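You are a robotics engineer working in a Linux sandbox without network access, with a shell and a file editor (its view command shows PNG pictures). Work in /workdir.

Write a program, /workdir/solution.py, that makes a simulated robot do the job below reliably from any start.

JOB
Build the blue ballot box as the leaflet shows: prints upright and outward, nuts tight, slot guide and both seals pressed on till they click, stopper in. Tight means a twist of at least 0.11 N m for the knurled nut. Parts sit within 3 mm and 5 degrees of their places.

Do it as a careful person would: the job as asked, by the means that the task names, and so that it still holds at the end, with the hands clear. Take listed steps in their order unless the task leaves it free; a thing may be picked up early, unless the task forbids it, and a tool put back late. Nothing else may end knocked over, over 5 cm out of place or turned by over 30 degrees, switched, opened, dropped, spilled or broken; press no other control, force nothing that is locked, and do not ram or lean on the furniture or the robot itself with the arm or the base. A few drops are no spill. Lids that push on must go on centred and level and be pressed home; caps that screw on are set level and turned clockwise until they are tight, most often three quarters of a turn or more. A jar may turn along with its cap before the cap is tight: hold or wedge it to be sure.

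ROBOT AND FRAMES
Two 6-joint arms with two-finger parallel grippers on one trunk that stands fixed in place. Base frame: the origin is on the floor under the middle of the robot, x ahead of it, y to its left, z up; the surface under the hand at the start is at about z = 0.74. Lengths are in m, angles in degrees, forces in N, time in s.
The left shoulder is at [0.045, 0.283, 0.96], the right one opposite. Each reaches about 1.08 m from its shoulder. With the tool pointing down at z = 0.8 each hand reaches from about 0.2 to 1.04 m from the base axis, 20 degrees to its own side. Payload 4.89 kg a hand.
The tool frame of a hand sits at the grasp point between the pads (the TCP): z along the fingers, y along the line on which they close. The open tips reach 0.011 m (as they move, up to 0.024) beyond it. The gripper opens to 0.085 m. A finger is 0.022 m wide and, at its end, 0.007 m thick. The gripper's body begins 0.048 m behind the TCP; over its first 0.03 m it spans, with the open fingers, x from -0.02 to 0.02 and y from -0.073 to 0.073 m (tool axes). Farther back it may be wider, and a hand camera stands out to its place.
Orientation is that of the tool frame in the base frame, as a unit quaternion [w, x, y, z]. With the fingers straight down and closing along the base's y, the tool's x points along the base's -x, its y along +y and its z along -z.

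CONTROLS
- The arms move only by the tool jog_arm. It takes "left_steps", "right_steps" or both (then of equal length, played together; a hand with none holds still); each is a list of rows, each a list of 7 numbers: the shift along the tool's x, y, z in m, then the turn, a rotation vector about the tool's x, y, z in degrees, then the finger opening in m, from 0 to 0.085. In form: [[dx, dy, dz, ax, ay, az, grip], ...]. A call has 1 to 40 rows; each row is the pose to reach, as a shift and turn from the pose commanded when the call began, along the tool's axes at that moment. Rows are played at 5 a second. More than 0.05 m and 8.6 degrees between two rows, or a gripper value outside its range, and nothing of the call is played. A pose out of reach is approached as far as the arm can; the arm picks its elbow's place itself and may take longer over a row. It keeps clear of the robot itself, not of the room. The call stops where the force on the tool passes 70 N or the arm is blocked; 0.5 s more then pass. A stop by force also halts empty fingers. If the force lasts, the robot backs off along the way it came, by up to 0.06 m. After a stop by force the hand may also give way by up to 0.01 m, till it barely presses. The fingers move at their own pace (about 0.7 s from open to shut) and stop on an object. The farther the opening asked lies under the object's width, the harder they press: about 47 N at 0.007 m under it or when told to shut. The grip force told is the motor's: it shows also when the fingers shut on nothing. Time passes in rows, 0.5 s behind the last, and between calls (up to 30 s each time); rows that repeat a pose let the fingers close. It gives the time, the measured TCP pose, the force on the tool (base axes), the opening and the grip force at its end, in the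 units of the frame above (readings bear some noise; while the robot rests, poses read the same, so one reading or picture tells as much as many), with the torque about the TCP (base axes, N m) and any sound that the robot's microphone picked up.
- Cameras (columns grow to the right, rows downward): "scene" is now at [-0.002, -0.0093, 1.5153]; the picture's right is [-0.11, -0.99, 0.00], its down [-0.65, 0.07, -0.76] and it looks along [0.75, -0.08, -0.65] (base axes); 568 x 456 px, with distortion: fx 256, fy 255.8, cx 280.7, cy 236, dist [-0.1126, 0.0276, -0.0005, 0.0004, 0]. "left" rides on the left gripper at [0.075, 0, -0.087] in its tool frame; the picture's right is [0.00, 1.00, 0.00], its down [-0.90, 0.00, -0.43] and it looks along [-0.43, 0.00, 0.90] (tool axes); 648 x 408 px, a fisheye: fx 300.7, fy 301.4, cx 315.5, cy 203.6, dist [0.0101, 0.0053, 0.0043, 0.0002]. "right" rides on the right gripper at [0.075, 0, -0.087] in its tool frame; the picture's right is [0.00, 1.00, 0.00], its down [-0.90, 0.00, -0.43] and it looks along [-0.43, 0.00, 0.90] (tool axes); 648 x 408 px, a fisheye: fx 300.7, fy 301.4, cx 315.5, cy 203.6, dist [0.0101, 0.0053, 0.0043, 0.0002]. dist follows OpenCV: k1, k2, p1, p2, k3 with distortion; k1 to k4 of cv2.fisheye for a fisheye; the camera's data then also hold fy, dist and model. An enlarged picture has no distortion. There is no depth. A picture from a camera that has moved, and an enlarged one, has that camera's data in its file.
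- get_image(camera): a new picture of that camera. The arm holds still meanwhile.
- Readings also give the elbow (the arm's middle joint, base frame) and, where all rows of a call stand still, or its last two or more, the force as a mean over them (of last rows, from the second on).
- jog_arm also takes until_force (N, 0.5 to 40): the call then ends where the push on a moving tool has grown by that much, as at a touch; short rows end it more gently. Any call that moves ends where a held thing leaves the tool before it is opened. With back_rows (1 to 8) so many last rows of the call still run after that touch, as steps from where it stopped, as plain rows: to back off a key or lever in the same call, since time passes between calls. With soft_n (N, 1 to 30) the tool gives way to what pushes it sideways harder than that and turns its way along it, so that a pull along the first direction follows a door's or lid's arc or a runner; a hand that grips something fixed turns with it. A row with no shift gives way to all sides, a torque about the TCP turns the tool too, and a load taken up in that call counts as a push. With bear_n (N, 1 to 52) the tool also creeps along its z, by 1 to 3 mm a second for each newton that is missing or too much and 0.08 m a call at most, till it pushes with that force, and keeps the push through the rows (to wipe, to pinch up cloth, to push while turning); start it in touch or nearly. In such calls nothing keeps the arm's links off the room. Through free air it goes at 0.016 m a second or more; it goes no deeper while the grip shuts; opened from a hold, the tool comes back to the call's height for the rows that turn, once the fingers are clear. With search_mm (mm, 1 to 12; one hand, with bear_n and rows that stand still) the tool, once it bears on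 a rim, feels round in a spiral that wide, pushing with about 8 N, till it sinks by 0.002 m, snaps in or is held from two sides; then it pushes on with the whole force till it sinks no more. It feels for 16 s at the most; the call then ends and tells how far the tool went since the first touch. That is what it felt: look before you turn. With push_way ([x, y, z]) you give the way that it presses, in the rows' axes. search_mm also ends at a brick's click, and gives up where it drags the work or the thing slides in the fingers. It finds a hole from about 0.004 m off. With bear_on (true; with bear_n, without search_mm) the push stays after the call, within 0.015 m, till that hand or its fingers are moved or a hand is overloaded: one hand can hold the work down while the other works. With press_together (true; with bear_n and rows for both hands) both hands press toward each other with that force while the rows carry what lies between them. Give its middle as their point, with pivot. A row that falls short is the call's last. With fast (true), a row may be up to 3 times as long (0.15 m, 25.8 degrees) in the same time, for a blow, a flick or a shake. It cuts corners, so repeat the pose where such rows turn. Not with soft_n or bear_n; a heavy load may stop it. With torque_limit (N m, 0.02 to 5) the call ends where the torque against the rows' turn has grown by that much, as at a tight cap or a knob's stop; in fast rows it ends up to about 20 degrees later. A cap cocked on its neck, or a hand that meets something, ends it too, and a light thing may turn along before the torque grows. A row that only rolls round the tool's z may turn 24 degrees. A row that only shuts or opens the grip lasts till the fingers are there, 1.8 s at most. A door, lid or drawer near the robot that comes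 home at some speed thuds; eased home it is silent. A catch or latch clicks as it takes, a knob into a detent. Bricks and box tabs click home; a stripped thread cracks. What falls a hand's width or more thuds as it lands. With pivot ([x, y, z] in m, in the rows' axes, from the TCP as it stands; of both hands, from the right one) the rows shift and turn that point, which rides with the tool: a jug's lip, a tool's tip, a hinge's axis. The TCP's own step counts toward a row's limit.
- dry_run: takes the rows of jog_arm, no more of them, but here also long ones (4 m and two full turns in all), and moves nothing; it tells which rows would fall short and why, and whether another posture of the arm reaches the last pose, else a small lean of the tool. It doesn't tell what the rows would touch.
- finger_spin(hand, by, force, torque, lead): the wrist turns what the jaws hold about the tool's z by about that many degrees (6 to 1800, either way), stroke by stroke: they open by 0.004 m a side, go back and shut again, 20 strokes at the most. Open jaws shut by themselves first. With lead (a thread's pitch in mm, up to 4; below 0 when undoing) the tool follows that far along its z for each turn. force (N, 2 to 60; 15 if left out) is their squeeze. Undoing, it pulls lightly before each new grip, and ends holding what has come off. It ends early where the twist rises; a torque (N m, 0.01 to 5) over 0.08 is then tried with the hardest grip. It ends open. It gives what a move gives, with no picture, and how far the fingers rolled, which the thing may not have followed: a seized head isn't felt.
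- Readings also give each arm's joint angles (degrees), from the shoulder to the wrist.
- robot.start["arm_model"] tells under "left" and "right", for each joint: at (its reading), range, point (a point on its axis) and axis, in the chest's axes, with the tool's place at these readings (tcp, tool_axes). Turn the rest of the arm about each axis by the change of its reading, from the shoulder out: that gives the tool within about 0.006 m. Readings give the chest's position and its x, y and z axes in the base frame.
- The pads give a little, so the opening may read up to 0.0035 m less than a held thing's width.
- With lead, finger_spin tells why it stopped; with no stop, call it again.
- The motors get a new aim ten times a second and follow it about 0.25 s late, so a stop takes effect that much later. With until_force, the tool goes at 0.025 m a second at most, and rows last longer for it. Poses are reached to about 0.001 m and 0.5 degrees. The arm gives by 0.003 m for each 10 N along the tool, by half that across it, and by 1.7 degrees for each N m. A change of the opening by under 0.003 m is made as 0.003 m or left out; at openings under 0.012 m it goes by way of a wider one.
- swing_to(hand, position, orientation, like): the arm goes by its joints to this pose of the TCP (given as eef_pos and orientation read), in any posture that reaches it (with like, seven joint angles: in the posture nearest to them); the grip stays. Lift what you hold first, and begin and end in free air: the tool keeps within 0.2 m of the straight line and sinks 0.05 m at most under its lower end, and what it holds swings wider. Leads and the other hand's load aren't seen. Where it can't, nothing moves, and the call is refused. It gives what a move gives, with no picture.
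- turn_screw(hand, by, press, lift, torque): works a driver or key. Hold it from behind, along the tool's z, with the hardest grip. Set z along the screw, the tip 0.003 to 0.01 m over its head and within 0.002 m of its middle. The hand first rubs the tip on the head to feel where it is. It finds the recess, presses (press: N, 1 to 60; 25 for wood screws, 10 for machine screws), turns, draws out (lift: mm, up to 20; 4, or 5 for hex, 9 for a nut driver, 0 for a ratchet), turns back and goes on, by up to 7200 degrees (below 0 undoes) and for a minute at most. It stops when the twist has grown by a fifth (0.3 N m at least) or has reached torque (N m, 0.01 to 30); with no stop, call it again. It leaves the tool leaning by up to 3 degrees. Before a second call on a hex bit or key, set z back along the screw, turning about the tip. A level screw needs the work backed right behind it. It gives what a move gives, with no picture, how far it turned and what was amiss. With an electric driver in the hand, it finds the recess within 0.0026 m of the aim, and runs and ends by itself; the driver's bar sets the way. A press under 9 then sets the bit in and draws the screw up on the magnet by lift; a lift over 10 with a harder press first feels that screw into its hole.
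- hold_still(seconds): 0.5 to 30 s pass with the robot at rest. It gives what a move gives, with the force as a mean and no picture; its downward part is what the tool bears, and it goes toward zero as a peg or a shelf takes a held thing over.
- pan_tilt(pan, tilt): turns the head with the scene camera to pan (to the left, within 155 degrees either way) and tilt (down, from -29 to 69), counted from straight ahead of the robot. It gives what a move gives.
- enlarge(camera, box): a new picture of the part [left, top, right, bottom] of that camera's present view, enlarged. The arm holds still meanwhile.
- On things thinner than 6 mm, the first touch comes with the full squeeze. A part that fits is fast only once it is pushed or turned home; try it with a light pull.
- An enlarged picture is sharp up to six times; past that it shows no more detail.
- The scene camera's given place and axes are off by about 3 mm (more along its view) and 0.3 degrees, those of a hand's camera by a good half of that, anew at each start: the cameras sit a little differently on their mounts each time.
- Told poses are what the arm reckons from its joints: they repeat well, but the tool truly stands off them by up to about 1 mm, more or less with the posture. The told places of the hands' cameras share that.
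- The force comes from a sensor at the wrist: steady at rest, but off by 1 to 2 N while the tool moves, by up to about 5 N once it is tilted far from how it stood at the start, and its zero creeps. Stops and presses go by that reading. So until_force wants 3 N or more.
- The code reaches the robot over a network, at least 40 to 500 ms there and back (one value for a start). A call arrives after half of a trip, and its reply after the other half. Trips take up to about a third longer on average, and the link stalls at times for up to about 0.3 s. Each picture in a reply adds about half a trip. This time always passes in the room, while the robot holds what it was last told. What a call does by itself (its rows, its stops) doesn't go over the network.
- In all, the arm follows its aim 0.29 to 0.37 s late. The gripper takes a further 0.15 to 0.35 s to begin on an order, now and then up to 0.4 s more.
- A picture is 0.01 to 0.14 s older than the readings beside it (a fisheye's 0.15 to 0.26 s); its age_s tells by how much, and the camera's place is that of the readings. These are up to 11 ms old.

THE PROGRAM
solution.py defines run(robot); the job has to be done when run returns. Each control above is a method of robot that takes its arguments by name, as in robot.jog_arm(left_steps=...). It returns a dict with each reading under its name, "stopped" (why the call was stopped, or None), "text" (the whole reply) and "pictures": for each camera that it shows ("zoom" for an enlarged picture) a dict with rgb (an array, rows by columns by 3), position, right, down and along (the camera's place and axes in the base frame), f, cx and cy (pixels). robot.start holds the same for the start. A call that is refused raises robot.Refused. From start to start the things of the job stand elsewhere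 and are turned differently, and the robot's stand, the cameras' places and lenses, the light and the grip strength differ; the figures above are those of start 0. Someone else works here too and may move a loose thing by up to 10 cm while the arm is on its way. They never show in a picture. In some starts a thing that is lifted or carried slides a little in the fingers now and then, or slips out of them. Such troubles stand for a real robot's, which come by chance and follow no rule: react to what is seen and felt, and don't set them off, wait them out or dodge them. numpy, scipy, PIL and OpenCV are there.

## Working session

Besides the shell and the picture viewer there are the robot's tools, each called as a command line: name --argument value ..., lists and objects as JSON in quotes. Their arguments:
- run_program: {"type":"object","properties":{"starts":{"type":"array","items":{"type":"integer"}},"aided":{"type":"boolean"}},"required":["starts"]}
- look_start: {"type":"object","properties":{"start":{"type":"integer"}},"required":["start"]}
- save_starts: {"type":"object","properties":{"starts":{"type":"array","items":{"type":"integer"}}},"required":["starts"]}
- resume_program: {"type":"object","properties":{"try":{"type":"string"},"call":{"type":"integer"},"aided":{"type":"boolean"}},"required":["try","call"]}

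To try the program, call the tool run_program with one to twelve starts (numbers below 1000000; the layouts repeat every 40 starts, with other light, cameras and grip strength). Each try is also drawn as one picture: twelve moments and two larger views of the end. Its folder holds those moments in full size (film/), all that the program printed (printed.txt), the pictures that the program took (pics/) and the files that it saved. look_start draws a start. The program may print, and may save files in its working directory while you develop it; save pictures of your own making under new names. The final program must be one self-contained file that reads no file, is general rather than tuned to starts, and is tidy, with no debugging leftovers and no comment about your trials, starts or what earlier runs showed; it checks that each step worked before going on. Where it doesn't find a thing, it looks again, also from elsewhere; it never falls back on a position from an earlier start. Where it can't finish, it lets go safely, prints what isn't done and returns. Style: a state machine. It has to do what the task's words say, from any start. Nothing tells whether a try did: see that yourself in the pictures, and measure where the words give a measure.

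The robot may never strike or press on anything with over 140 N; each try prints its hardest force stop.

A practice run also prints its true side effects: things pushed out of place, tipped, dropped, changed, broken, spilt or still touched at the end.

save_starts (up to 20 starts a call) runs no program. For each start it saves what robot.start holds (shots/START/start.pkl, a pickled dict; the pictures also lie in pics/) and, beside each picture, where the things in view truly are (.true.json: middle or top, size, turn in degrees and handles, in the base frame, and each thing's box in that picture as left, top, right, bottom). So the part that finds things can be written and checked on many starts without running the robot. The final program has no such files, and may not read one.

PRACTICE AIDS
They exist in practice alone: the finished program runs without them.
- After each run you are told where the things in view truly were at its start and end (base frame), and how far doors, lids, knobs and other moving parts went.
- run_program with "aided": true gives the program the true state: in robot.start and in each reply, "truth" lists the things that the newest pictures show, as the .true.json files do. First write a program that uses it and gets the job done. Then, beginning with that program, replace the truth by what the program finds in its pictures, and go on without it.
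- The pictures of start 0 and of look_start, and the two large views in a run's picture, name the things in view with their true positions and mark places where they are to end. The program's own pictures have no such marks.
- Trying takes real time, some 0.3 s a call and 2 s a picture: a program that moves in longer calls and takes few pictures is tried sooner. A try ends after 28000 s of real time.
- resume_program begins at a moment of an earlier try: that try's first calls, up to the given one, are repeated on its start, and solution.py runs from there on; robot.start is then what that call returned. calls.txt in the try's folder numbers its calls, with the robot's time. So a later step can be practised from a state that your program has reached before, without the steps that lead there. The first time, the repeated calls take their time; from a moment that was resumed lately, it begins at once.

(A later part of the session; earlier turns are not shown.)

```bash
cd /workdir; cat dev/p3_vision.py
```

```text
# ---------------------------------------------------------------- pictures

def camera_of(picture):
    T = at(*picture["position"])
    axes = np.stack([picture[k] for k in ("right", "down", "along")], 1)
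    T[:3, :3] = Rotation.from_matrix(axes).as_matrix()
    return T


class View:
    """An enlarged picture, with the camera's pose and what may hide things in it."""

    def __init__(self, picture, camera):
        self.rgb = picture["rgb"].astype(np.float32)
        self.smooth = cv2.GaussianBlur(self.rgb, (0, 0), 0.8)
        self.f = picture["f"]
        self.centre = np.array([picture["cx"], picture["cy"]])
        self.size = np.array(self.rgb.shape[1::-1])
        self.camera = camera
        self.screens, self.fields = [], {}
        self.heeded = np.ones(self.rgb.shape[:2], np.float32)
        grain = (self.rgb - self.smooth)[::3, ::3]
        self.faint = max(0.9, 0.6 * float(np.median(norm(grain))))

    @property
    def eye(self):
        return self.camera[:3, 3]

    def project(self, points):
        local = (points - self.eye) @ self.camera[:3, :3]
        return local[..., :2] / np.maximum(local[..., 2:], 1e-3) * self.f + self.centre

    def inside(self, uv, border=0):
        return ((uv >= border) & (uv <= self.size - 1 - border)).all(-1)

    def on_level(self, uv, z):
        """Where the sight lines through these pixels meet the height z."""
        flat = (np.asarray(uv, float) - self.centre) / self.f
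        rays = np.concatenate([flat, np.ones_like(flat[..., :1])], -1) @ self.camera[:3, :3].T
        return self.eye + rays * (z - self.eye[2]) / rays[..., 2:]

    def pixel(self, point):
        """The size of a pixel at that point."""
        return float((point - self.eye) @ self.camera[:3, 2]) / self.f

    def edge_field(self, blur):
        """Strength and direction of the edges, as a doubled angle, spread over blur pixels."""
        if 0 not in self.fields:
            gx = cv2.Sobel(self.smooth, cv2.CV_32F, 1, 0) / 8
            gy = cv2.Sobel(self.smooth, cv2.CV_32F, 0, 1) / 8
            xx, yy, xy = (gx * gx).sum(2), (gy * gy).sum(2), (gx * gy).sum(2)
            self.fields[0] = np.dstack([xx - yy, 2 * xy]) / (xx + yy + (3 * self.faint) ** 2)[..., None]
        blur = max(1, round(blur))
        if blur not in self.fields:
            self.fields[blur] = cv2.GaussianBlur(self.fields[0], (0, 0), blur)
        return self.fields[blur]

    def silhouette(self, solids, pose):
        drawn = np.zeros(self.rgb.shape[:2], np.uint8)
        for solid in solids:
            uv = self.project(apply(pose, solid.points)).clip(-3e4, 3e4)
            cv2.fillConvexPoly(drawn, cv2.convexHull(np.int32(uv.round())), 1)
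        return drawn

    def unexplained(self, slabs, bodies, edge, back):
        """Where the picture shows neither the table's edge, nor what is behind back, nor the slabs' rims, nor the bodies."""
        v, u = np.indices(self.rgb.shape[:2])
        ahead = self.on_level(np.dstack([u, v]), TABLE)[..., 0]
        known = np.uint8((np.abs(ahead - edge) < 4 * MM) | (ahead > back))
        layers = [(*item, True) for item in slabs] + [(*item, False) for item in bodies + self.screens]
        for shape, pose, slab in sorted(layers, key=lambda layer: apply(layer[1], layer[0].points)[:, 2].max()):
            known[self.silhouette(shape.solids, pose) > 0] = not slab
            if slab:
                u, v = np.int32(self.project(apply(pose, outline(self, shape, pose, (), 2.0)[0]))).T
                known[v, u] = 1
        return cv2.distanceTransform(1 - known, cv2.DIST_L2, 3) > 5

    def only(self, heeded):
        """A copy that is blind to edges outside this mask."""
        blank = copy.copy(self)
        blank.heeded = np.float32(heeded)
        blank.screens, blank.fields = [], {0: self.edge_field(1) * blank.heeded[..., None]}
        return blank


def hidden(points, eye, screens, grow=0.0):
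    """Which points are hidden from the eye by these pairs of shape and pose."""
    out = np.zeros(len(points), bool)
    for shape, pose in screens:
        local = apply(inv(pose), points), apply(inv(pose), eye)
        for solid in shape.solids:
            out |= solid.hides(*local, grow)
    return out


def sample(image, uv):
    """The image's values at pixel places given as rows by columns by 2."""
    batches = np.split(uv.astype(np.float32), range(30000, len(uv), 30000))
    return np.concatenate([cv2.remap(image, batch[..., 0], batch[..., 1], cv2.INTER_LINEAR) for batch in batches])


def outline(view, shape, pose, screens, spacing=5.0):
    """Points and directions along the shape's visible edges, in its own frame."""
    eye = apply(inv(pose), view.eye)
    pieces = [s.edges(eye) for s in shape.solids if s.sharp] + [(line[:-1], line[1:]) for line in shape.lines]
    a, b = (np.vstack(p) for p in zip(*pieces))
    length = norm(view.project(apply(pose, a)) - view.project(apply(pose, b))).clip(0, 3000)
    ends = np.cumsum(length)
    marks = np.arange(spacing / 2, ends[-1], spacing)
    k = np.searchsorted(ends, marks)
    points = b[k] - (b - a)[k] * ((ends[k] - marks) / length[k])[:, None]
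    ways = unit(b - a)[k]
    keep = view.inside(view.project(apply(pose, points)), 4)
    points, ways = points[keep], ways[keep]
    placed = apply(pose, points)
    keep = ~hidden(placed, view.eye, [(shape, pose)], -0.05 * MM)
    keep &= ~hidden(placed, view.eye, view.screens + list(screens), 0.7 * MM)
    return points[keep], ways[keep]


def across(view, pose, points, ways):
    """Pixel places of edge points, and the directions across the edges there."""
    uv = view.project(apply(pose, points))
    along = unit(view.project(apply(pose, points + ways * 1e-4)) - uv)
    return uv, along[:, ::-1] * [1, -1]


def edge_offsets(view, uv, normals, reach):
    """How far along each normal the likeliest edge lies; nan where there is none."""
    steps = np.arange(-np.ceil(reach) - 2, np.ceil(reach) + 2.1, 0.5)
    line = uv[:, None] + normals[:, None] * steps[:, None]
    side = (normals[:, ::-1] * [1, -1])[:, None]
    profile = sum(sample(view.smooth, line + side * k) for k in (-2, -1, 0, 1, 2)) / 5
    slope = norm(profile[:, 4:] - profile[:, :-4]) / 2
    slope[~view.inside(line[:, 2:-2], 3) | (sample(view.heeded, line[:, 2:-2]) < 0.5)] = 0
    before, here, after = slope[:, :-2], slope[:, 1:-1], slope[:, 2:]
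    steps = steps[3:-3]
    peak = (here >= before) & (here > after) & (here > view.faint) & (before * after > 0)
    merit = peak * np.sqrt(here) * np.exp(-(steps / reach) ** 2)
    rows, k = np.arange(len(uv)), merit.argmax(1)
    bend = (before - 2 * here + after)[rows, k]
    fine = 0.25 * (before - after)[rows, k] / np.minimum(bend, -1e-6)
    return np.where(peak[rows, k], steps[k] + fine, np.nan)


def refine(views, shape, pose, spread, screens=(), reach=6.0, prior=None):
    """Fits the shape's pose to the edges; also gives the share of its edges that were seen.

    spread tells how far the pose may be from the prior, along and about the shape's axes.
    """
    prior = pose if prior is None else prior
    spread = np.asarray(spread, float)
    probes = np.array([nudge(s) for s in np.diag([1e-5] * 3 + [5e-3] * 3)])
    share, expected = 0.0, sum(len(outline(view, shape, prior, screens)[0]) for view in views)
    for span in (reach, reach, 0.7 * reach, 0.5 * reach, 2.5, 2.0, 2.0):
        span = max(span, 2.0)
        found, total = [], 0
        for view in views:
            points, ways = outline(view, shape, pose, screens)
            if len(points):
                uv, normals = across(view, pose, points, ways)
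                offset = edge_offsets(view, uv, normals, span)
                ok = np.isfinite(offset)
                found.append((view, points[ok], normals[ok], uv[ok] + normals[ok] * offset[ok, None]))
                total += len(points)
        if sum(len(f[1]) for f in found) < 8:
            return pose, 0.0

        def misses(T):
            return np.concatenate([((v.project(apply(T, p)) - goal) * n).sum(1) for v, p, n, goal in found])

        for _ in range(3):
            miss = misses(pose)
            slope = np.stack([(misses(pose @ P) - miss) for P in probes], 1) / ([1e-5] * 3 + [5e-3] * 3)
            weight = 1 / (1 + (miss / (0.3 * span)) ** 2) ** 2 * min(1.0, 150 / len(miss))
            off = inv(prior) @ pose
            drift = np.concatenate([off[:3, 3], rotvec_of(off)]) / spread
            J = slope * spread
            step = np.linalg.solve(J.T @ (J * weight[:, None]) + np.eye(6), -J.T @ (weight * miss) - drift)
            pose = pose @ nudge(step * spread)
        share = float((np.abs(misses(pose)) < 1.0).sum()) / max(total, 0.8 * expected, 30)
    return pose, share


def rank(view, shape, poses, screens, blur, count=250):
    """Scores poses that are much like the middle one by how well the edges follow the shape at so many points."""
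    points, ways = outline(view, shape, poses[len(poses) // 2], screens)
    if not len(points):
        return np.zeros(len(poses))
    pick = np.linspace(0, len(points) - 1, min(len(points), count)).astype(int)
    points, ways = points[pick], ways[pick]
    turn, shift = poses[:, :3, :3].transpose(0, 2, 1), poses[:, None, :3, 3]
    uv = view.project(points @ turn + shift)
    u, v = np.moveaxis(unit(view.project((points + ways * 1e-4) @ turn + shift) - uv), -1, 0)
    field = sample(view.edge_field(blur), uv)
    return (field[..., 0] * (v * v - u * u) - field[..., 1] * 2 * u * v).mean(1)


def likeliest(view, shape, pose, spread, screens, tries):
    """The best places on a grid within twice the spread of that pose, and its pitch in pixels."""
    points = outline(view, shape, pose, screens)[0]
    if not len(points):
        return [], 0.0
    uv = view.project(apply(pose, points))
    travel = np.array([np.percentile(norm(view.project(apply(pose @ nudge(2 * s), points)) - uv), 80)
                       for s in np.diag(spread)])
    pitch = 2.5
    while np.prod(2 * np.round(travel / pitch) + 1) > 5000:
        pitch *= 1.1
    counts = np.round(travel / pitch).astype(int)
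    cells = np.array(list(itertools.product(*[range(-n, n + 1) for n in counts])))
    poses = pose @ nudges(cells * 2 * spread / np.maximum(counts, 1))
    score = rank(view, shape, poses, screens, pitch / 2)
    best = []
    while len(best) < tries and np.isfinite(score.max()):
        best.append(poses[score.argmax()])
        score[np.abs(cells - cells[score.argmax()]).max(1) < 2] = -np.inf
    return best, pitch


def anneal(views, shape, pose, spread, blur):
    """Searches at random round the pose, narrowing round by round on what agrees best with all the views."""
    random, middle, best = np.random.default_rng(0), at(*shape.middle), pose[None]
    for scale in 0.72 ** np.arange(8):
        steps = nudges(random.normal(size=(1000, 6)) * spread * scale)
        poses = np.insert(best[random.integers(len(best), size=1000)] @ middle @ steps @ inv(middle), 500, best[0], 0)
        scores = sum(rank(view, shape, poses, (), blur * max(scale, 0.3), 100) for view in views)
        best = poses[np.argsort(-scores)[:30]]
    return best[0]


def locate(views, shape, pose, spread, screens=(), tries=4):
    """Searches for the shape within twice the spread of that pose, and fits it."""
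    spread = np.asarray(spread, float)
    best = pose, 0.0
    for free in (np.ones(6), [1, 1, 0, 0, 0, 0], [1, 0, 1, 0, 0, 0]):
        starts, pitch = likeliest(views[0], shape, best[0], spread * free, screens, tries)
        fits = [refine(views, shape, T, spread, screens, 1.2 * pitch, pose) for T in starts]
        best, tries = max([best] + fits, key=lambda fit: fit[1]), 1
    return best
```

```bash
cd /workdir; export OMP_NUM_THREADS=1; python3 dev/lv.py 049_start5013:97 049_start5013:84 049_start5013:98:r
```

```text
(no output)
```

View /tmp/m.png

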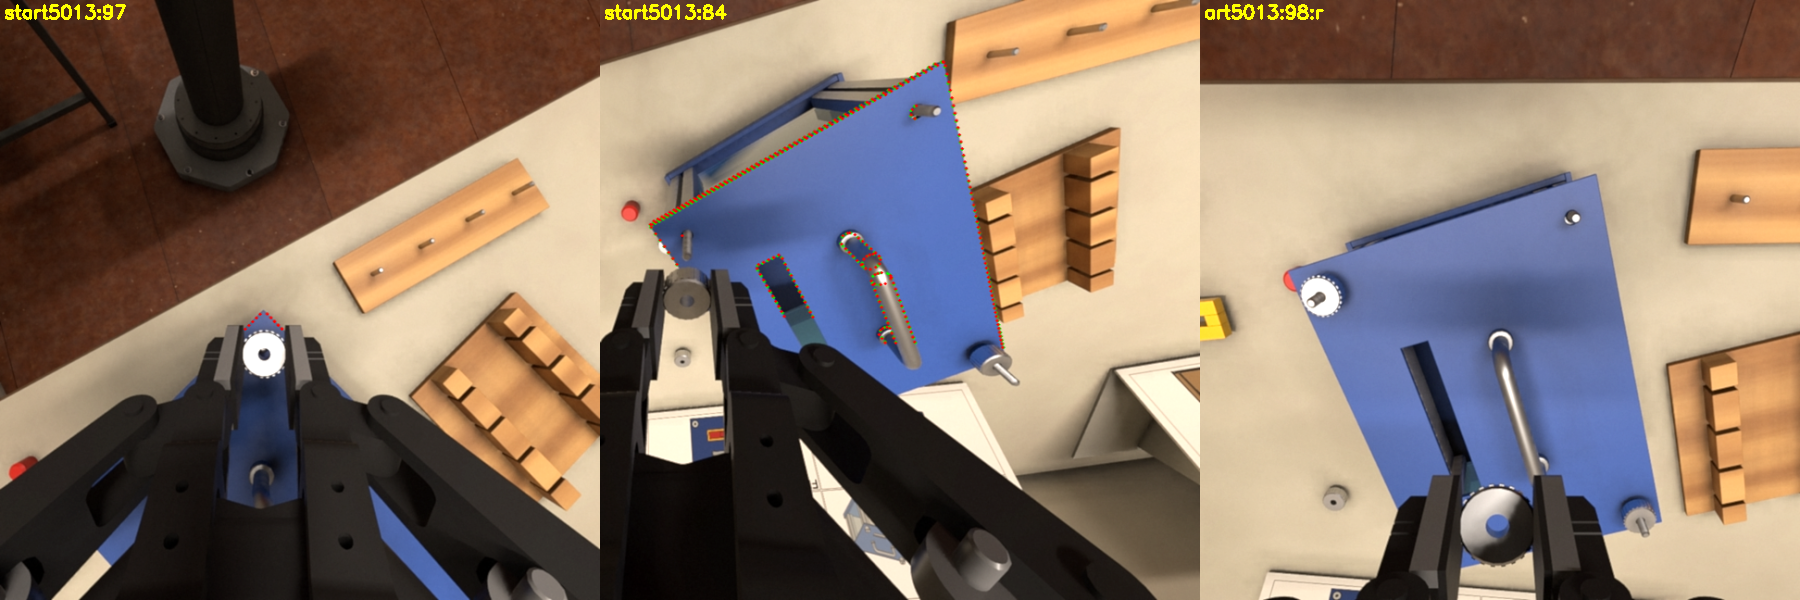

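```bash
cd /workdir; cat dev/p5_arm.py; cat dev/p2_shapes.py
```

```text
# ---------------------------------------------------------------- the arms

UPPER_ARM, FOREARM, WRIST_LINK, WRIST_SIDE, HAND_LONG = 0.425, 0.392, 0.1, 0.134, 0.242
WIDE, BERTH, FOLDED = 0.085, 0.035, 0.6
WRIST = Shape([block(38, 38, (-290, -190))])
TABLE_TOP = Shape([block((-2, 1000), 1500, (-300, 0))])


class Trouble(Exception):
    """A step didn't work out; missed is the thing that wasn't where it should be, if any."""

    def __init__(self, text, missed=None):
        super().__init__(text)
        self.missed = missed


class Hopeless(Trouble):
    """A trouble that no further try would mend."""


def rod_box(a, b, radius):
    along = unit(b - a)
    flat = unit(np.cross(UP, along))
    return np.concatenate([(a + b) / 2, [norm(b - a) / 2 + radius, radius, radius], along, flat, np.cross(along, flat)])


class Arm:
    """One arm with its gripper and camera; barred lists the poses that it has failed to reach."""

    def __init__(self, robot, name):
        self.robot, self.name = robot, name
        start = robot.start
        self.side = 1 if name == "left" else -1
        self.shoulder = np.add(start["chest position"], start["arm_model"][name]["point"][0])
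        self.lens = start["pictures"][name]
        self.load, self.hold, self.barred = None, None, []
        self.heard, self.table = [], TABLE_TOP.boxes(at(MAP_CORNER[0], 0, TABLE))
        self.read(start)
        self.aim = self.pose
        self.mount = inv(self.pose) @ camera_of(self.lens)
        self.mount_error, self.trust = np.eye(4), 0.0
        self.grip = WIDE

    def read(self, reply):
        w, x, y, z = reply[self.name + "_orientation"]
        self.pose = at(*reply[self.name + "_eef_pos"])
        self.pose[:3, :3] = Rotation.from_quat([x, y, z, w]).as_matrix()
        self.gap = reply[self.name + "_finger_gap"]
        self.heard += [line for line in reply.get("text", "").splitlines() if line.startswith("heard")]
        if self.load:
            self.load.pose = self.pose @ self.hold
        return reply

    def wrist(self, position, z):
        """The wrist's centre, the way of the link that leads to it, and the arm plane's normal."""
        centre = position - HAND_LONG * z
        x, y = (centre - self.shoulder)[:2]
        heading = np.arctan2(y, x) + self.side * np.arcsin(min(1.0, WRIST_SIDE / np.hypot(x, y)))
        normal = np.array([-np.sin(heading), np.cos(heading), 0.0])
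        return centre, unit(np.cross(z, normal)), normal

    def twist(self, T):
        """The angle of the last joint at that pose."""
        link = self.wrist(T[:3, 3], T[:3, 2])[1]
        return np.degrees(np.arctan2(-link @ T[:3, 1], -link @ T[:3, 0]))

    def tool(self, position, z, twist):
        link = self.wrist(position, z)[1]
        T = at(*position)
        T[:3, :3] = np.stack([-link, np.cross(link, z), z], 1)
        return T @ rz(-twist)

    def slack(self, T):
        """How much farther the arm could stretch at that pose."""
        centre, link, normal = self.wrist(T[:3, 3], T[:3, 2])
        return UPPER_ARM + FOREARM - norm(np.cross(centre - WRIST_LINK * link - self.shoulder, normal))

    def links(self, T):
        """Boxes round the upper arm, the forearm and the wrist at that pose."""
        centre, link, normal = self.wrist(T[:3, 3], T[:3, 2])
        knee = centre - WRIST_LINK * link
        inward = -self.side * WRIST_SIDE * normal
        end = knee - inward
        span = min(norm(end - self.shoulder), UPPER_ARM + FOREARM)
        way = unit(end - self.shoulder)
        along = (UPPER_ARM ** 2 - FOREARM ** 2 + span ** 2) / (2 * span)
        elbow = self.shoulder + along * way + np.sqrt(max(0.0, UPPER_ARM ** 2 - along ** 2)) * np.cross(way, normal)
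        return np.array([rod_box(self.shoulder + inward, elbow + inward, 0.055), rod_box(elbow, end, 0.045),
                         rod_box(end, knee, 0.05), rod_box(knee, centre, 0.05)])

    def body(self, T, gap):
        """Boxes round the arm's end, the hand and what it holds at that pose."""
        load = [self.load.shape.boxes(T @ self.hold)] if self.load else []
        return np.vstack([self.links(T), hand_shape(gap).boxes(T)] + load)

    def strain(self, poses, gap, obstacles):
        """How awkward these poses are for the hand; infinite where it can't take them."""
        slacks = [self.slack(T) for T in poses]
        twist = max(abs(self.twist(T)) for T in poses) if min(slacks) > 4 * MM and max(slacks) < FOLDED else np.inf
        if twist > 172 or any(apart(T, bar) < 0.03 and angle_between(T, bar) < 12 for bar in self.barred for T in poses):
            return np.inf
        hand = [hand_shape(gap).boxes(T) for T in poses]
        fingers = np.vstack([boxes[:4] for boxes in hand])
        rest = np.vstack([boxes[4:] for boxes in hand] + [self.links(T) for T in poses])
        cost = twist / 400 + max(0, 1 - min(slacks) / 0.025)
        for boxes, least, ample in ((fingers, MM, 8 * MM), (rest, 5 * MM, 14 * MM)):
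            room = clearance(boxes, obstacles)
            if room < least or clearance(boxes, self.table) < least:
                return np.inf
            cost += 2 * max(0, 1 - room / ample)
        return cost

    def space(self, T, berth=BERTH):
        """Boxes that the other arm has to keep out of while this one is at that pose."""
        return np.vstack([grown(self.links(T), berth), grown(WRIST.boxes(T), berth), self.body(T, self.gap)])

    def within_reach(self, T):
        """The pose, drawn toward the shoulder as far as the reach asks."""
        while self.slack(T) < 3 * MM:
            T = at(*unit((self.shoulder - T[:3, 3]) * [1, 1, 0]) * 4 * MM) @ T
        return T

    def line(self, a, b, step=0.04):
        """Poses from a to b along a straight line, with the last joint turning within its range."""
        ta, tb = self.twist(a), self.twist(b)
        for count in itertools.count(int(max(apart(a, b) / step, angle_between(a, b) / 8)) + 1):
            poses = [self.tool(a[:3, 3] + s * (b - a)[:3, 3], unit(a[:3, 2] + s * (b - a)[:3, 2]), ta + s * (tb - ta))
                     for s in np.arange(1, count + 1) / count]
            if count > 80 or max(map(angle_between, [a] + poses, poses)) < 8:
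                return poses

    def play(self, poses, **options):
        """Moves through these poses; gives the last reply."""
        for first in range(0, len(poses), 20):
            batch = poses[first:first + 20]
            steps = [inv(self.aim) @ T for T in batch]
            rows = [[*map(float, T[:3, 3]), *map(float, rotvec_of(T)), float(self.grip)] for T in steps]
            reply = self.read(self.robot.jog_arm(**{self.name + "_steps": rows}, **options))
            short = apart(self.pose, batch[-1]) > 2 * MM or angle_between(self.pose, batch[-1]) > 1
            if short and "hand out of reach" in reply["text"]:
                self.aim, self.barred = self.pose, self.barred + poses[-1:]
                raise Trouble(f"the {self.name} hand can't get there")
            self.aim = self.pose if reply["stopped"] else batch[-1]
            if reply["stopped"]:
                break
        return reply

    def route(self, goal, obstacles):
        """The stops of a free way to the goal, or None: straight, or up, over and down, backing out of tight places."""
        gap, obstacles = self.gap if self.load else max(self.gap, self.grip), np.vstack([obstacles, self.table])

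        def room(T):
            return clearance(self.body(T, gap), obstacles)

        def free(a, b, margin):
            return all(room(self.within_reach(T)) > margin for T in self.line(a, b, 0.025))

        def way_up(T, height, margin):
            for out in (T, self.within_reach(T @ at(z=-0.06))):
                up, least = self.within_reach(at(z=max(0.0, height - out[2, 3])) @ out), min(room(T), 8 * MM) - 4 * MM
                if room(up) > margin and free(T, out, least) and free(out, up, least):
                    yield out, up

        if room(goal) < -2 * MM:
            return None
        if free(self.aim, goal, 12 * MM):
            return [goal]
        levels = [(height, 20 * MM) for height in np.arange(min(self.aim[2, 3], goal[2, 3]), 1.2, 0.02)]
        for height, margin in levels + [(1.05, 3 * MM), (0.9, 3 * MM)]:
            for (out, a), (into, b) in itertools.product(way_up(self.aim, height, margin), way_up(goal, height, margin)):
                if free(a, b, margin):
                    return [out, a, b, into, goal]
        return None

    def travel(self, stops):
        path, last = [], self.aim
        for stop in stops:
            if apart(last, stop) > MM or angle_between(last, stop) > 0.5:
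                path += [self.within_reach(T) for T in self.line(last, stop)] + [stop]
            last = stop
        self.arrive(path + [last])

    def shift(self, goal, step=0.02):
        """A short straight move in free air."""
        self.arrive(self.line(self.aim, goal, step) + [goal] * 2)

    def arrive(self, path):
        stopped = self.play(path)["stopped"]
        if not stopped and apart(self.pose, self.aim) > 2.5 * MM:
            self.aim = self.pose
            stopped = self.play(self.line(self.aim, path[-1]) + path[-1:])["stopped"]
        self.check_load()
        if stopped or apart(self.pose, path[-1]) > 6 * MM:
            raise Trouble(f"the {self.name} hand was held up on its way")

    def fingers(self, grip):
        self.grip = grip
        self.play([self.aim] * 2)

    def grips(self, width):
        """Whether the fingers have stopped on something of about that width."""
        return max(0.5 * width, width - 4 * MM) < self.gap < width + 3 * MM

    def clicked(self):
        """Whether a catch was heard to take, and not to let go since."""
        sounds = [word for line in self.heard for word in line.replace(",", " ").split() if word in ("snap", "click", "pop")]
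        return bool(sounds) and sounds[-1] != "pop"

    def check_load(self):
        if self.load and not self.grips(self.load.width):
            lost, self.load = self.load, None
            lost.haunts = [haunt for haunt in lost.haunts if norm((haunt[0] - lost.pose)[:2, 3]) < 0.1]
            raise Trouble(f"the {lost.kind} has left the fingers", lost)

    def sink(self, depths, force):
        """Goes straight down by these depths till it meets that force; tells if it did."""
        met = self.play([at(z=-depth) @ self.aim for depth in depths], until_force=force)["stopped"]
        self.check_load()
        return bool(met)

    def drag(self, poses, force):
        """Moves through the places of these poses while the fingertips press down with that force."""
        for first in range(1, len(poses), 6):
            stops = [self.aim] + [at(z=(self.aim - T)[2, 3]) @ T for T in poses[first:first + 6]]
            path = [self.aim] * 3 + [T for a, b in zip(stops, stops[1:]) for T in self.line(a, b, 0.007)]
            stopped, self.aim = self.play(path, bear_n=force)["stopped"], self.pose
            if stopped:
                break

    def roll(self, angle, sinking=0.0, **options):
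        """Turns the hand about its own axis; tells if it was stopped."""
        steps = np.linspace(0, 1, int(abs(angle) / 23) + 2)
        return bool(self.play([self.aim @ at(z=sinking * s) @ rz(angle * s) for s in steps], **options)["stopped"])

    def view(self, points, margin=12):
        """An enlarged picture of the region where these points lie."""
        local = apply(inv(self.pose @ self.mount), points)
        angle = np.arctan2(norm(local[:, :2]), local[:, 2])
        uv = unit(local[:, :2]) * angle[:, None] * self.lens["f"] + [self.lens["cx"], self.lens["cy"]]
        size = np.array(self.lens["rgb"].shape[1::-1])
        low, high = np.clip(uv.min(0) - margin, 0, size), np.clip(uv.max(0) + margin, 0, size)
        half = np.clip((high - low).max() / 2, 54, size.min() / 2)
        middle = np.clip((low + high) / 2, half, size - half)
        box = [int(v) for v in (*(middle - half), *(middle + half))]
        picture = self.robot.enlarge(camera=self.name, box=box)["pictures"]["zoom"]
        view = View(picture, self.pose @ self.mount_error @ inv(self.pose) @ camera_of(picture))
        view.screens = [(hand_shape(self.gap), self.pose)]
        return view

    def sighting(self, point, distance, yaw, tilt):
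        """The pose from which the camera has that point just above its fingers."""
        T = pointing(yaw, tilt)
        return at(*(point - apply(T @ self.mount @ rx(9), [0, 0, distance]))) @ T

    def calibrate(self):
        """Finds how the camera truly sits from where the open fingers show."""
        pads = Shape([], [apply(inv(self.mount), line) for line in pad_outlines(self.gap)])
        camera = self.pose @ self.mount
        view = self.view(apply(camera, pads.points))
        view.screens = []
        seen, share = locate([view], pads, camera, [2 * MM, 2 * MM, 3.5 * MM, 0.15, 0.15, 0.15], tries=8)
        if share > self.trust:
            self.mount_error, self.trust = self.mount @ inv(seen) @ self.pose @ self.mount_error, share


# ---------------------------------------------------------------- the parts, in mm from their feet

FLOOR, RIM, POST_HIGH, PANEL_HIGH, PLATE, SLOT_Y = 10.0, 16.0, 110.0, 109.0, 4.0, -32.0
SIGNS = [(1, 1), (-1, 1), (-1, -1), (1, -1)]
CORNERS = [(90 * i, 65 * j) for i, j in SIGNS]
PEGS = [-84, -28, 28, 84]
ROD_TIPS = [152.4, 137.5, 152.4, 137.5]


def rod(corner, foot):
    tip = ROD_TIPS[corner]
    return lathe([(2.5, foot), (2.5, tip - 1.4), (1.5, tip)], *CORNERS[corner], sides=16)


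def post_block(i, j):
    rings = [(2.15, 11, 0), (2.15, 11, POST_HIGH - 2), (3.35, 10, POST_HIGH)]
    return Solid(np.vstack([rectangle((a * i, b * i), (a * j, b * j), z) for a, b, z in rings]))


def panel(half):
    rim = [(half - 2.6, 0), (half, 2.6), (half, PANEL_HIGH - 2.6), (half - 2.6, PANEL_HIGH)]
    return Shape([Solid(np.array([(i * x, y, z) for x, z in rim for i in (-1, 1) for y in (-1.5, 1.5)]) * MM)])


def handle():
    bar = apply(at(0, 14 * MM, 34.8 * MM) @ ry(90), lathe([(4.5, -32), (4.5, 32)], sides=16).points)
    return [Solid(bar)] + [lathe([(4.5, PLATE), (4.5, 30)], x, 14, sides=16) for x in (-40, 40)]


RODS = [rod(k, RIM) for k in range(4)]
WALLS = [wall for s in (-1, 1) for wall in (block((101.7 * s, 105.6 * s), 80.6, (0, RIM)),
                                            block(105.6, (76.7 * s, 80.6 * s), (0, RIM)))]
BASE = Shape([block(105.6, 80.6, (0, RIM))] + RODS, [rectangle(101.7, 76.7, RIM)],
             [block(105.6, 80.6, (0, FLOOR))] + WALLS + RODS)
FINISHED = Shape([block(111, 86, (0, 162))])
POST = Shape([post_block(i, j) for i, j in SIGNS] + [lathe([(6, 0), (6, POST_HIGH)])],
             [circle(3, 0), circle(3, POST_HIGH)], [block(11, 11, (0, POST_HIGH))])
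WINDOW, PRINTED = panel(58), panel(83)
TOP = Shape([block(105.5, 80.5, (0, PLATE))] + handle(),
            [circle(3.15, PLATE, x, y) for x, y in CORNERS] + [rectangle(51.2, (SLOT_Y - 8, SLOT_Y + 8), PLATE)],
            [block(105.5, 80.5, (0, PLATE)), block(45, (9, 19), (PLATE, 39.5))])
NUT = Shape([lathe([(9.75, 4.45), (9.75, 13.3), (9.05, 14.05)]), lathe([(7.05, 0), (7.05, 4.45)])],
            [circle(3.2, 0), circle(2.85, 14.05)])
KNURLED = Shape(NUT.solids, NUT.lines + list(np.stack([circle(9.8, z, sides=16)[1:] for z in (5.2, 13)], 1)))
SEAL = Shape([lathe([(8, 0), (8, 15.05), (6, 17.1)])], [circle(2.9, 0)])
GUIDE = Shape([block(55, 14, (7, 19)), block(50.3, 7.4, (0, 7))], [rectangle(45, 4, 19)])
STOPPER = Shape([block(50, 9, (10, 13.2)), block(16.8, 5.8, (13.2, 28), sharp=False), block(44.2, 3.5, (0, 10))])
HOLDER = Shape([block(110, 30, (0, 10))] + [block((x - 3, x + 3), 3, (10, 42), sharp=False) for x in PEGS])
RACK = Shape([block(75, 75, (0, 8)), block((30, 50), 75, (8, 29)), block((-50, -30), 75, (8, 29))])
STAND = Shape([block(55, 20, (0, 5)), block(54, 12, (5, 17))], [rectangle(46, 4.3, 17)])


def finger_tip(gap):
    """How far the tips reach beyond the grasp point at that opening."""
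    return -0.0323 + np.sqrt(0.05715 ** 2 - (gap / 2 - 0.005) ** 2)


def pad_outlines(gap):
    """The edges of both pads that stand out against the table in the hand's own picture."""
    y, z = gap / 2 / MM, finger_tip(gap) / MM
    ends = [[(-10.7, y, z - 34), (-10.7, y, z - 4)], [(-7, y, z), (7, y, z)],
            [(11.3, y + 1, z - 1.15), (11.3, y + 5.5, z - 1.15)], [(11.3, y + 6.4, z - 4), (11.3, y + 6.4, z - 11)]]
    return [np.array(line) * [MM, s * MM, MM] for line in ends for s in (-1, 1)]


@functools.lru_cache(None)
def hand_at(opening):
    """The hand at that opening in mm; its first four boxes are the fingers."""
    y, z = opening / 2, finger_tip(opening * MM) / MM
    pairs = [(11, y, y + 6.5, z - 38, z), (8, y + 6, y + 14, z - 43, z - 4.5),
             (16, y + 1, y + 33, z - 58, z - 41), (20, 4 + y / 2, max(67, y + 33), -95, z - 56)]
    seen = [block(x, (s * inner, s * outer), (back, front)) for x, inner, outer, back, front in pairs for s in (-1, 1)]
    seen += [block(20, 42, (-100, -47))]
    behind = [block(38, 38, (-290, -100)), block((30, 98), 17, (-118, -80)), block((-56, -30), 17, (-120, -82))]
    return Shape(seen, bulk=seen + behind)


def hand_shape(gap):
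    return hand_at(round(gap / MM))
```

```bash
cd /workdir; for s in 5025 5022 5028; do echo "=== $s"; cat runs/049_start$s/printed.txt; grep -n -E "DROPPED|TROUBLE|hunt|inspect|fallen" runs/049_start$s/trace.txt | tail -42 | cut -c1-170; done
```

```text
=== 5025
PANELS: the printed has left the fingers
TOP: the fingers missed the top
NUTS: the nut has left the fingers
SEALS: the seal has left the fingers
RECOVER: no seal is to be seen
Not done: 1 x seal, 1 x guide, 1 x stopper
 614 1637.8 end wall 2702 cpu 373
226: 392 1063.4 DROPPED nut row 4 of 15 0.7121 -0.4025 0.8938 yaw 24.98 lean 0.16
227: 393 1065.2 TROUBLE the nut has left the fingers | check_load < _dropping_travel < go < align < fit < fit_next < step
230: 395 1068.8   hunt nut [ 0.7121 -0.4025]
234: 397 1071.1    fallen nut ['v103'] hints 1 0.44 0.6964 -0.4213 0.7414 yaw 4.91 lean 34.70 cpu 17.3
235: 397 1071.1   inspect nut 0.6964 -0.4213 0.7414 yaw 4.91 lean 34.70
236: 404 1102.8    fallen nut ['v104', 'v105', 'v106'] hints 1 0.59 0.7041 -0.4177 0.7498 yaw 54.01 lean 90.06 cpu 7.1
237: 404 1102.8   inspect -> 0.7041 -0.4177 0.7498 yaw 54.01 lean 90.06
238: 404 1102.8   hunt -> 0.7041 -0.4177 0.7498 yaw 54.01 lean 90.06
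247: 417 1143.8   inspect nut 0.7779 -0.4800 0.7400 yaw 99.01 lean 0.00
248: 424 1157.0    fallen nut ['v109', 'v110', 'v111'] hints 1 0.56 0.7778 -0.4798 0.7406 yaw 0.00 lean 0.02 cpu 6.7
249: 424 1157.0   inspect -> 0.7778 -0.4798 0.7406 yaw 0.00 lean 0.02
311: 553 1513.9 DROPPED seal row 12 of 14 0.8399 -0.3220 0.9145 yaw 127.58 lean 0.10
312: 554 1515.5 TROUBLE the seal has left the fingers | check_load < _dropping_travel < go < align < fit < fit_next < step
315: 556 1519.2   hunt seal [ 0.8399 -0.322 ]
317: 558 1520.8    fallen seal ['v144'] hints 1 1.76 0.8307 -0.5270 0.7480 yaw -23.44 lean 90.00 cpu 1.2
318: 558 1520.8   inspect seal 0.8307 -0.5270 0.7480 yaw -23.44 lean 90.00
319: 565 1538.0    fallen seal ['v145', 'v146', 'v147'] hints 1 0.12 0.8293 -0.5276 0.7485 yaw 166.50 lean 90.01 cpu 3.2
320: 565 1538.0   inspect -> None
321: 565 1538.0    fallen seal ['v144'] hints 1 -0.00 0.6283 -0.3213 0.7480 yaw 40.40 lean 90.00 cpu 1.0
323: 568 1549.2    fallen seal ['v148'] hints 1 0.03 0.6307 -0.4134 0.7480 yaw -99.78 lean 90.00 cpu 0.9
325: 570 1554.7    fallen seal ['v149'] hints 1 0.04 0.6295 -0.2913 0.7471 yaw -105.14 lean 80.63 cpu 1.1
327: 572 1558.2    fallen seal ['v150'] hints 1 0.00 0.8405 -0.3211 0.8843 yaw 127.66 lean 0.00 cpu 0.3
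328: 574 1560.8    fallen seal ['v151'] hints 1 0.00 0.8405 -0.3211 0.8843 yaw 127.66 lean 0.00 cpu 0.2
330: 576 1563.9    fallen seal ['v152'] hints 1 0.00 0.8405 -0.3211 0.8843 yaw 127.66 lean 0.00 cpu 0.2
331: 578 1566.4    fallen seal ['v153'] hints 1 0.00 0.8405 -0.3211 0.8843 yaw 127.66 lean 0.00 cpu 0.2
333: 580 1570.6    fallen seal ['v154'] hints 1 0.00 0.8405 -0.3211 0.8843 yaw 127.66 lean 0.00 cpu 0.2
335: 582 1573.7    fallen seal ['v155'] hints 1 0.00 0.8405 -0.3211 0.8843 yaw 127.66 lean 0.00 cpu 0.2
336: 585 1581.7    fallen seal ['v156'] hints 1 0.00 0.8405 -0.3211 0.8843 yaw 127.66 lean 0.00 cpu 0.2
337: 587 1584.2    fallen seal ['v157'] hints 1 -0.00 0.6558 0.1819 0.7479 yaw 6.12 lean 100.08 cpu 0.9
338: 589 1587.8    fallen seal ['v158'] hints 1 0.00 0.8405 -0.3211 0.8843 yaw 127.66 lean 0.00 cpu 0.2
339: 591 1590.2    fallen seal ['v159'] hints 1 -0.00 0.6242 0.3817 0.7447 yaw -0.01 lean 2.95 cpu 1.0
341: 594 1598.0    fallen seal ['v160'] hints 1 0.00 0.8405 -0.3211 0.8843 yaw 127.66 lean 0.00 cpu 0.3
343: 596 1600.8    fallen seal ['v161'] hints 1 -0.00 0.6414 -0.2032 0.7400 yaw 0.00 lean 0.00 cpu 0.9
345: 598 1604.6    fallen seal ['v162'] hints 1 0.00 0.8405 -0.3211 0.8843 yaw 127.66 lean 0.00 cpu 0.4
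346: 600 1607.5    fallen seal ['v163'] hints 1 -0.00 0.6391 -0.0444 0.7386 yaw 0.16 lean 19.64 cpu 0.8
349: 602 1612.5    fallen seal ['v164'] hints 1 0.00 0.8405 -0.3211 0.8843 yaw 127.66 lean 0.00 cpu 0.2
351: 604 1615.8    fallen seal ['v165'] hints 1 -0.00 0.6387 -0.5773 0.7400 yaw 0.00 lean 0.00 cpu 0.9
353: 607 1624.0    fallen seal ['v166'] hints 1 0.00 0.8405 -0.3211 0.8843 yaw 127.66 lean 0.00 cpu 0.2
354: 609 1626.9    fallen seal ['v167'] hints 1 0.00 0.6256 -0.0885 0.7377 yaw -2.86 lean 16.60 cpu 0.9
355: 611 1630.9    fallen seal ['v168'] hints 1 0.00 0.8405 -0.3211 0.8843 yaw 127.66 lean 0.00 cpu 0.2
356: 613 1633.5    fallen seal ['v169'] hints 1 -0.00 0.6503 0.0155 0.7448 yaw -8.20 lean 99.21 cpu 0.9
357: 613 1633.5 TROUBLE no seal is to be seen | hunt < find_again < recover < step
=== 5022
POSTS: the post has left the fingers
POSTS: the post has left the fingers
NUTS: the nut has left the fingers
SEALS: the fingers missed the seal
SEALS: the seal has left the fingers
RECOVER: no seal is to be seen
Not done: 1 x seal, 1 x guide, 1 x stopper
 635 1626.0 end wall 2865 cpu 409
209: 297  741.1   inspect -> 0.6998 -0.4585 0.7501 yaw -92.46 lean 90.01
210: 297  741.1   hunt -> 0.6998 -0.4585 0.7501 yaw -92.46 lean 90.01
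218: 309  773.1   inspect nut 0.6856 -0.3670 0.7538 yaw -2.46 lean 90.00
219: 315  784.3    fallen nut ['v82', 'v83', 'v84'] hints 1 0.54 0.6854 -0.3668 0.7504 yaw 87.30 lean 89.71 cpu 7.4
220: 315  784.3   inspect -> 0.6854 -0.3668 0.7504 yaw 87.30 lean 89.71
228: 327  821.1   inspect nut 0.6859 -0.3200 0.7400 yaw -2.70 lean 0.00
229: 333  831.4    fallen nut ['v87', 'v88', 'v89'] hints 1 0.83 0.6850 -0.3193 0.7409 yaw -2.70 lean 0.20 cpu 7.2
230: 333  831.4   inspect -> 0.6850 -0.3193 0.7409 yaw -2.70 lean 0.20
333: 556 1439.6 TROUBLE the fingers missed the seal | close_on < lift < pick < _armed_pick < fetch < fit < fit_next < step
336: 558 1443.0   hunt seal [ 0.7304 -0.6892]
338: 560 1445.3    fallen seal ['v148'] hints 1 2.70 0.7321 -0.7475 0.7400 yaw -0.00 lean 0.01 cpu 1.0
339: 560 1445.3   inspect seal 0.7321 -0.7475 0.7400 yaw -0.00 lean 0.01
340: 566 1457.6    fallen seal ['v149', 'v150', 'v151'] hints 1 0.79 0.7320 -0.7474 0.7408 yaw -0.00 lean 0.26 cpu 3.3
341: 566 1457.6   inspect -> 0.7320 -0.7474 0.7408 yaw -0.00 lean 0.26
342: 566 1457.6   hunt -> 0.7320 -0.7474 0.7408 yaw -0.00 lean 0.26
347: 573 1476.8 DROPPED seal row 14 of 18 0.8222 -0.2039 0.9138 yaw 37.70 lean 0.14
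348: 574 1478.3 TROUBLE the seal has left the fingers | check_load < _dropping_travel < go < align < fit < fit_next < step
351: 578 1483.6   hunt seal [ 0.8222 -0.2039]
353: 580 1515.4    fallen seal ['v154'] hints 1 0.00 0.8233 -0.2043 0.8843 yaw 37.81 lean 0.00 cpu 0.3
355: 582 1518.9    fallen seal ['v155'] hints 1 0.00 0.8233 -0.2043 0.8843 yaw 37.81 lean 0.00 cpu 0.3
357: 584 1522.9    fallen seal ['v156'] hints 1 0.13 0.5806 -0.1814 0.7383 yaw -100.53 lean 80.05 cpu 1.1
359: 586 1526.9    fallen seal ['v157'] hints 1 0.12 0.5886 -0.3059 0.7464 yaw -179.17 lean 84.18 cpu 1.2
360: 588 1530.4    fallen seal ['v158'] hints 1 0.00 0.8233 -0.2043 0.8843 yaw 37.81 lean 0.00 cpu 0.3
362: 590 1533.4    fallen seal ['v159'] hints 1 -0.00 0.5732 -0.2124 0.7480 yaw -165.42 lean 90.00 cpu 1.0
364: 592 1536.6    fallen seal ['v160'] hints 1 0.00 0.8233 -0.2043 0.8843 yaw 37.81 lean 0.00 cpu 0.2
365: 595 1544.2    fallen seal ['v161'] hints 1 0.08 0.5902 -0.1241 0.7457 yaw -177.03 lean 83.69 cpu 1.1
366: 597 1547.3    fallen seal ['v162'] hints 1 0.00 0.8233 -0.2043 0.8843 yaw 37.81 lean 0.00 cpu 0.2
368: 600 1554.5    fallen seal ['v163'] hints 1 -0.00 0.5827 -0.4271 0.7400 yaw 0.00 lean 0.00 cpu 0.9
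370: 602 1557.7    fallen seal ['v164'] hints 1 0.00 0.8233 -0.2043 0.8843 yaw 37.81 lean 0.00 cpu 0.2
371: 605 1564.7    fallen seal ['v165'] hints 1 0.12 0.5739 0.0463 0.7491 yaw -6.44 lean 94.03 cpu 1.1
372: 607 1567.8    fallen seal ['v166'] hints 1 0.00 0.8233 -0.2043 0.8843 yaw 37.81 lean 0.00 cpu 0.2
374: 610 1575.2    fallen seal ['v167'] hints 1 0.01 0.5901 -0.0008 0.7480 yaw -174.29 lean 90.00 cpu 1.1
375: 612 1578.9    fallen seal ['v168'] hints 1 0.00 0.8233 -0.2043 0.8843 yaw 37.81 lean 0.00 cpu 0.3
378: 614 1582.0    fallen seal ['v169'] hints 1 0.05 0.5882 -0.1968 0.7435 yaw -176.16 lean 78.02 cpu 1.0
380: 616 1586.1    fallen seal ['v170'] hints 1 0.00 0.8233 -0.2043 0.8843 yaw 37.81 lean 0.00 cpu 0.3
381: 619 1594.3    fallen seal ['v171'] hints 1 0.06 0.5896 -0.1198 0.7480 yaw -174.37 lean 90.00 cpu 1.1
382: 622 1598.7    fallen seal ['v172'] hints 1 0.00 0.8233 -0.2043 0.8843 yaw 37.81 lean 0.00 cpu 0.3
384: 626 1607.0    fallen seal ['v173'] hints 1 0.04 0.5895 -0.4185 0.7435 yaw -169.29 lean 78.34 cpu 1.0
386: 628 1610.2    fallen seal ['v174'] hints 1 0.00 0.8233 -0.2043 0.8843 yaw 37.81 lean 0.00 cpu 0.2
387: 631 1617.8    fallen seal ['v175'] hints 1 0.05 0.5899 0.0318 0.7480 yaw -2.76 lean 90.00 cpu 1.0
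388: 633 1621.0    fallen seal ['v176'] hints 1 0.00 0.8233 -0.2043 0.8843 yaw 37.81 lean 0.00 cpu 0.2
389: 633 1621.0 TROUBLE no seal is to be seen | hunt < find_again < recover < step
=== 5028
NUTS: the nut has left the fingers
SEALS: the seal has left the fingers
STOPPER: the stopper has left the fingers
STOPPER: no hand can get at the stopper
STOPPER: no hand can get at the stopper
STOPPER: no hand can get at the stopper
STOPPER: no hand can get at the stopper
STOPPER: no hand can get at the stopper
STOPPER: no hand can get at the stopper
STOPPER: the fingers missed the stopper
Not done: 1 x stopper
 668 1831.9 end wall 3077 cpu 563
350: 603 1518.3   hunt stopper [ 0.8084 -0.2508]
351: 605 1549.9    fallen stopper ['v154'] hints 1 1.75 0.8076 -0.2510 0.8748 yaw 150.70 lean 101.78 cpu 4.6
352: 605 1549.9   inspect stopper 0.8076 -0.2510 0.8748 yaw 150.70 lean 101.78
353: 612 1567.6    fallen stopper ['v155', 'v156', 'v157'] hints 2 0.93 0.8085 -0.2508 0.8749 yaw 150.80 lean 100.60 cpu 8.4
354: 612 1567.6   inspect -> 0.8085 -0.2508 0.8749 yaw 150.80 lean 100.60
355: 612 1567.6   hunt -> 0.8085 -0.2508 0.8749 yaw 150.80 lean 100.60
358: 612 1567.6 TROUBLE no hand can get at the stopper | put_aside < fetch < fit < fit_next < step
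361: 612 1567.6   hunt stopper [ 0.8085 -0.2508]
362: 614 1583.5    fallen stopper ['v158'] hints 1 1.80 0.8076 -0.2509 0.8745 yaw 150.71 lean 100.59 cpu 4.5
363: 614 1583.5   inspect stopper 0.8076 -0.2509 0.8745 yaw 150.71 lean 100.59
364: 621 1600.9    fallen stopper ['v159', 'v160', 'v161'] hints 2 0.87 0.8084 -0.2507 0.8746 yaw 150.74 lean 95.90 cpu 8.7
365: 621 1600.9   inspect -> 0.8084 -0.2507 0.8746 yaw 150.74 lean 95.90
366: 621 1600.9   hunt -> 0.8084 -0.2507 0.8746 yaw 150.74 lean 95.90
369: 621 1600.9 TROUBLE no hand can get at the stopper | put_aside < fetch < fit < fit_next < step
372: 623 1617.2   hunt stopper [ 0.8084 -0.2507]
373: 625 1648.8    fallen stopper ['v163'] hints 1 1.94 0.8078 -0.2504 0.8749 yaw 150.76 lean 95.79 cpu 4.7
374: 625 1648.8   inspect stopper 0.8078 -0.2504 0.8749 yaw 150.76 lean 95.79
375: 632 1665.7    fallen stopper ['v164', 'v165', 'v166'] hints 2 0.91 0.8085 -0.2509 0.8756 yaw 150.69 lean 105.35 cpu 8.3
376: 632 1665.7   inspect -> 0.8085 -0.2509 0.8756 yaw 150.69 lean 105.35
377: 632 1665.7   hunt -> 0.8085 -0.2509 0.8756 yaw 150.69 lean 105.35
380: 632 1665.7 TROUBLE no hand can get at the stopper | put_aside < fetch < fit < fit_next < step
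383: 632 1665.7   hunt stopper [ 0.8085 -0.2509]
384: 634 1682.0    fallen stopper ['v167'] hints 1 1.73 0.8077 -0.2511 0.8753 yaw 150.72 lean 102.01 cpu 5.3
385: 634 1682.0   inspect stopper 0.8077 -0.2511 0.8753 yaw 150.72 lean 102.01
386: 641 1700.5    fallen stopper ['v168', 'v169', 'v170'] hints 2 0.98 0.8083 -0.2505 0.8747 yaw 150.71 lean 95.89 cpu 9.0
387: 641 1700.5   inspect -> 0.8083 -0.2505 0.8747 yaw 150.71 lean 95.89
388: 641 1700.5   hunt -> 0.8083 -0.2505 0.8747 yaw 150.71 lean 95.89
391: 641 1700.5 TROUBLE no hand can get at the stopper | put_aside < fetch < fit < fit_next < step
394: 643 1717.1   hunt stopper [ 0.8083 -0.2505]
395: 645 1748.7    fallen stopper ['v172'] hints 1 2.03 0.8079 -0.2507 0.8749 yaw 150.83 lean 95.73 cpu 5.6
396: 645 1748.7   inspect stopper 0.8079 -0.2507 0.8749 yaw 150.83 lean 95.73
397: 651 1764.8    fallen stopper ['v173', 'v174', 'v175'] hints 2 0.60 0.8082 -0.2508 0.8745 yaw 150.75 lean 94.89 cpu 9.8
398: 651 1764.8   inspect -> 0.8082 -0.2508 0.8745 yaw 150.75 lean 94.89
399: 651 1764.8   hunt -> 0.8082 -0.2508 0.8745 yaw 150.75 lean 94.89
402: 651 1764.8 TROUBLE no hand can get at the stopper | put_aside < fetch < fit < fit_next < step
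405: 651 1764.8   hunt stopper [ 0.8082 -0.2508]
406: 653 1781.5    fallen stopper ['v176'] hints 1 1.97 0.8076 -0.2506 0.8750 yaw 150.80 lean 95.27 cpu 5.4
407: 653 1781.5   inspect stopper 0.8076 -0.2506 0.8750 yaw 150.80 lean 95.27
408: 659 1797.5    fallen stopper ['v177', 'v178', 'v179'] hints 2 0.62 0.8104 -0.2489 0.8758 yaw 150.82 lean 62.08 cpu 9.4
409: 659 1797.5   inspect -> 0.8104 -0.2489 0.8758 yaw 150.82 lean 62.08
410: 659 1797.5   hunt -> 0.8104 -0.2489 0.8758 yaw 150.82 lean 62.08
417: 664 1823.7 TROUBLE the fingers missed the stopper | close_on < lift < move_off < put_aside < fetch < fit < fit_next < step
```

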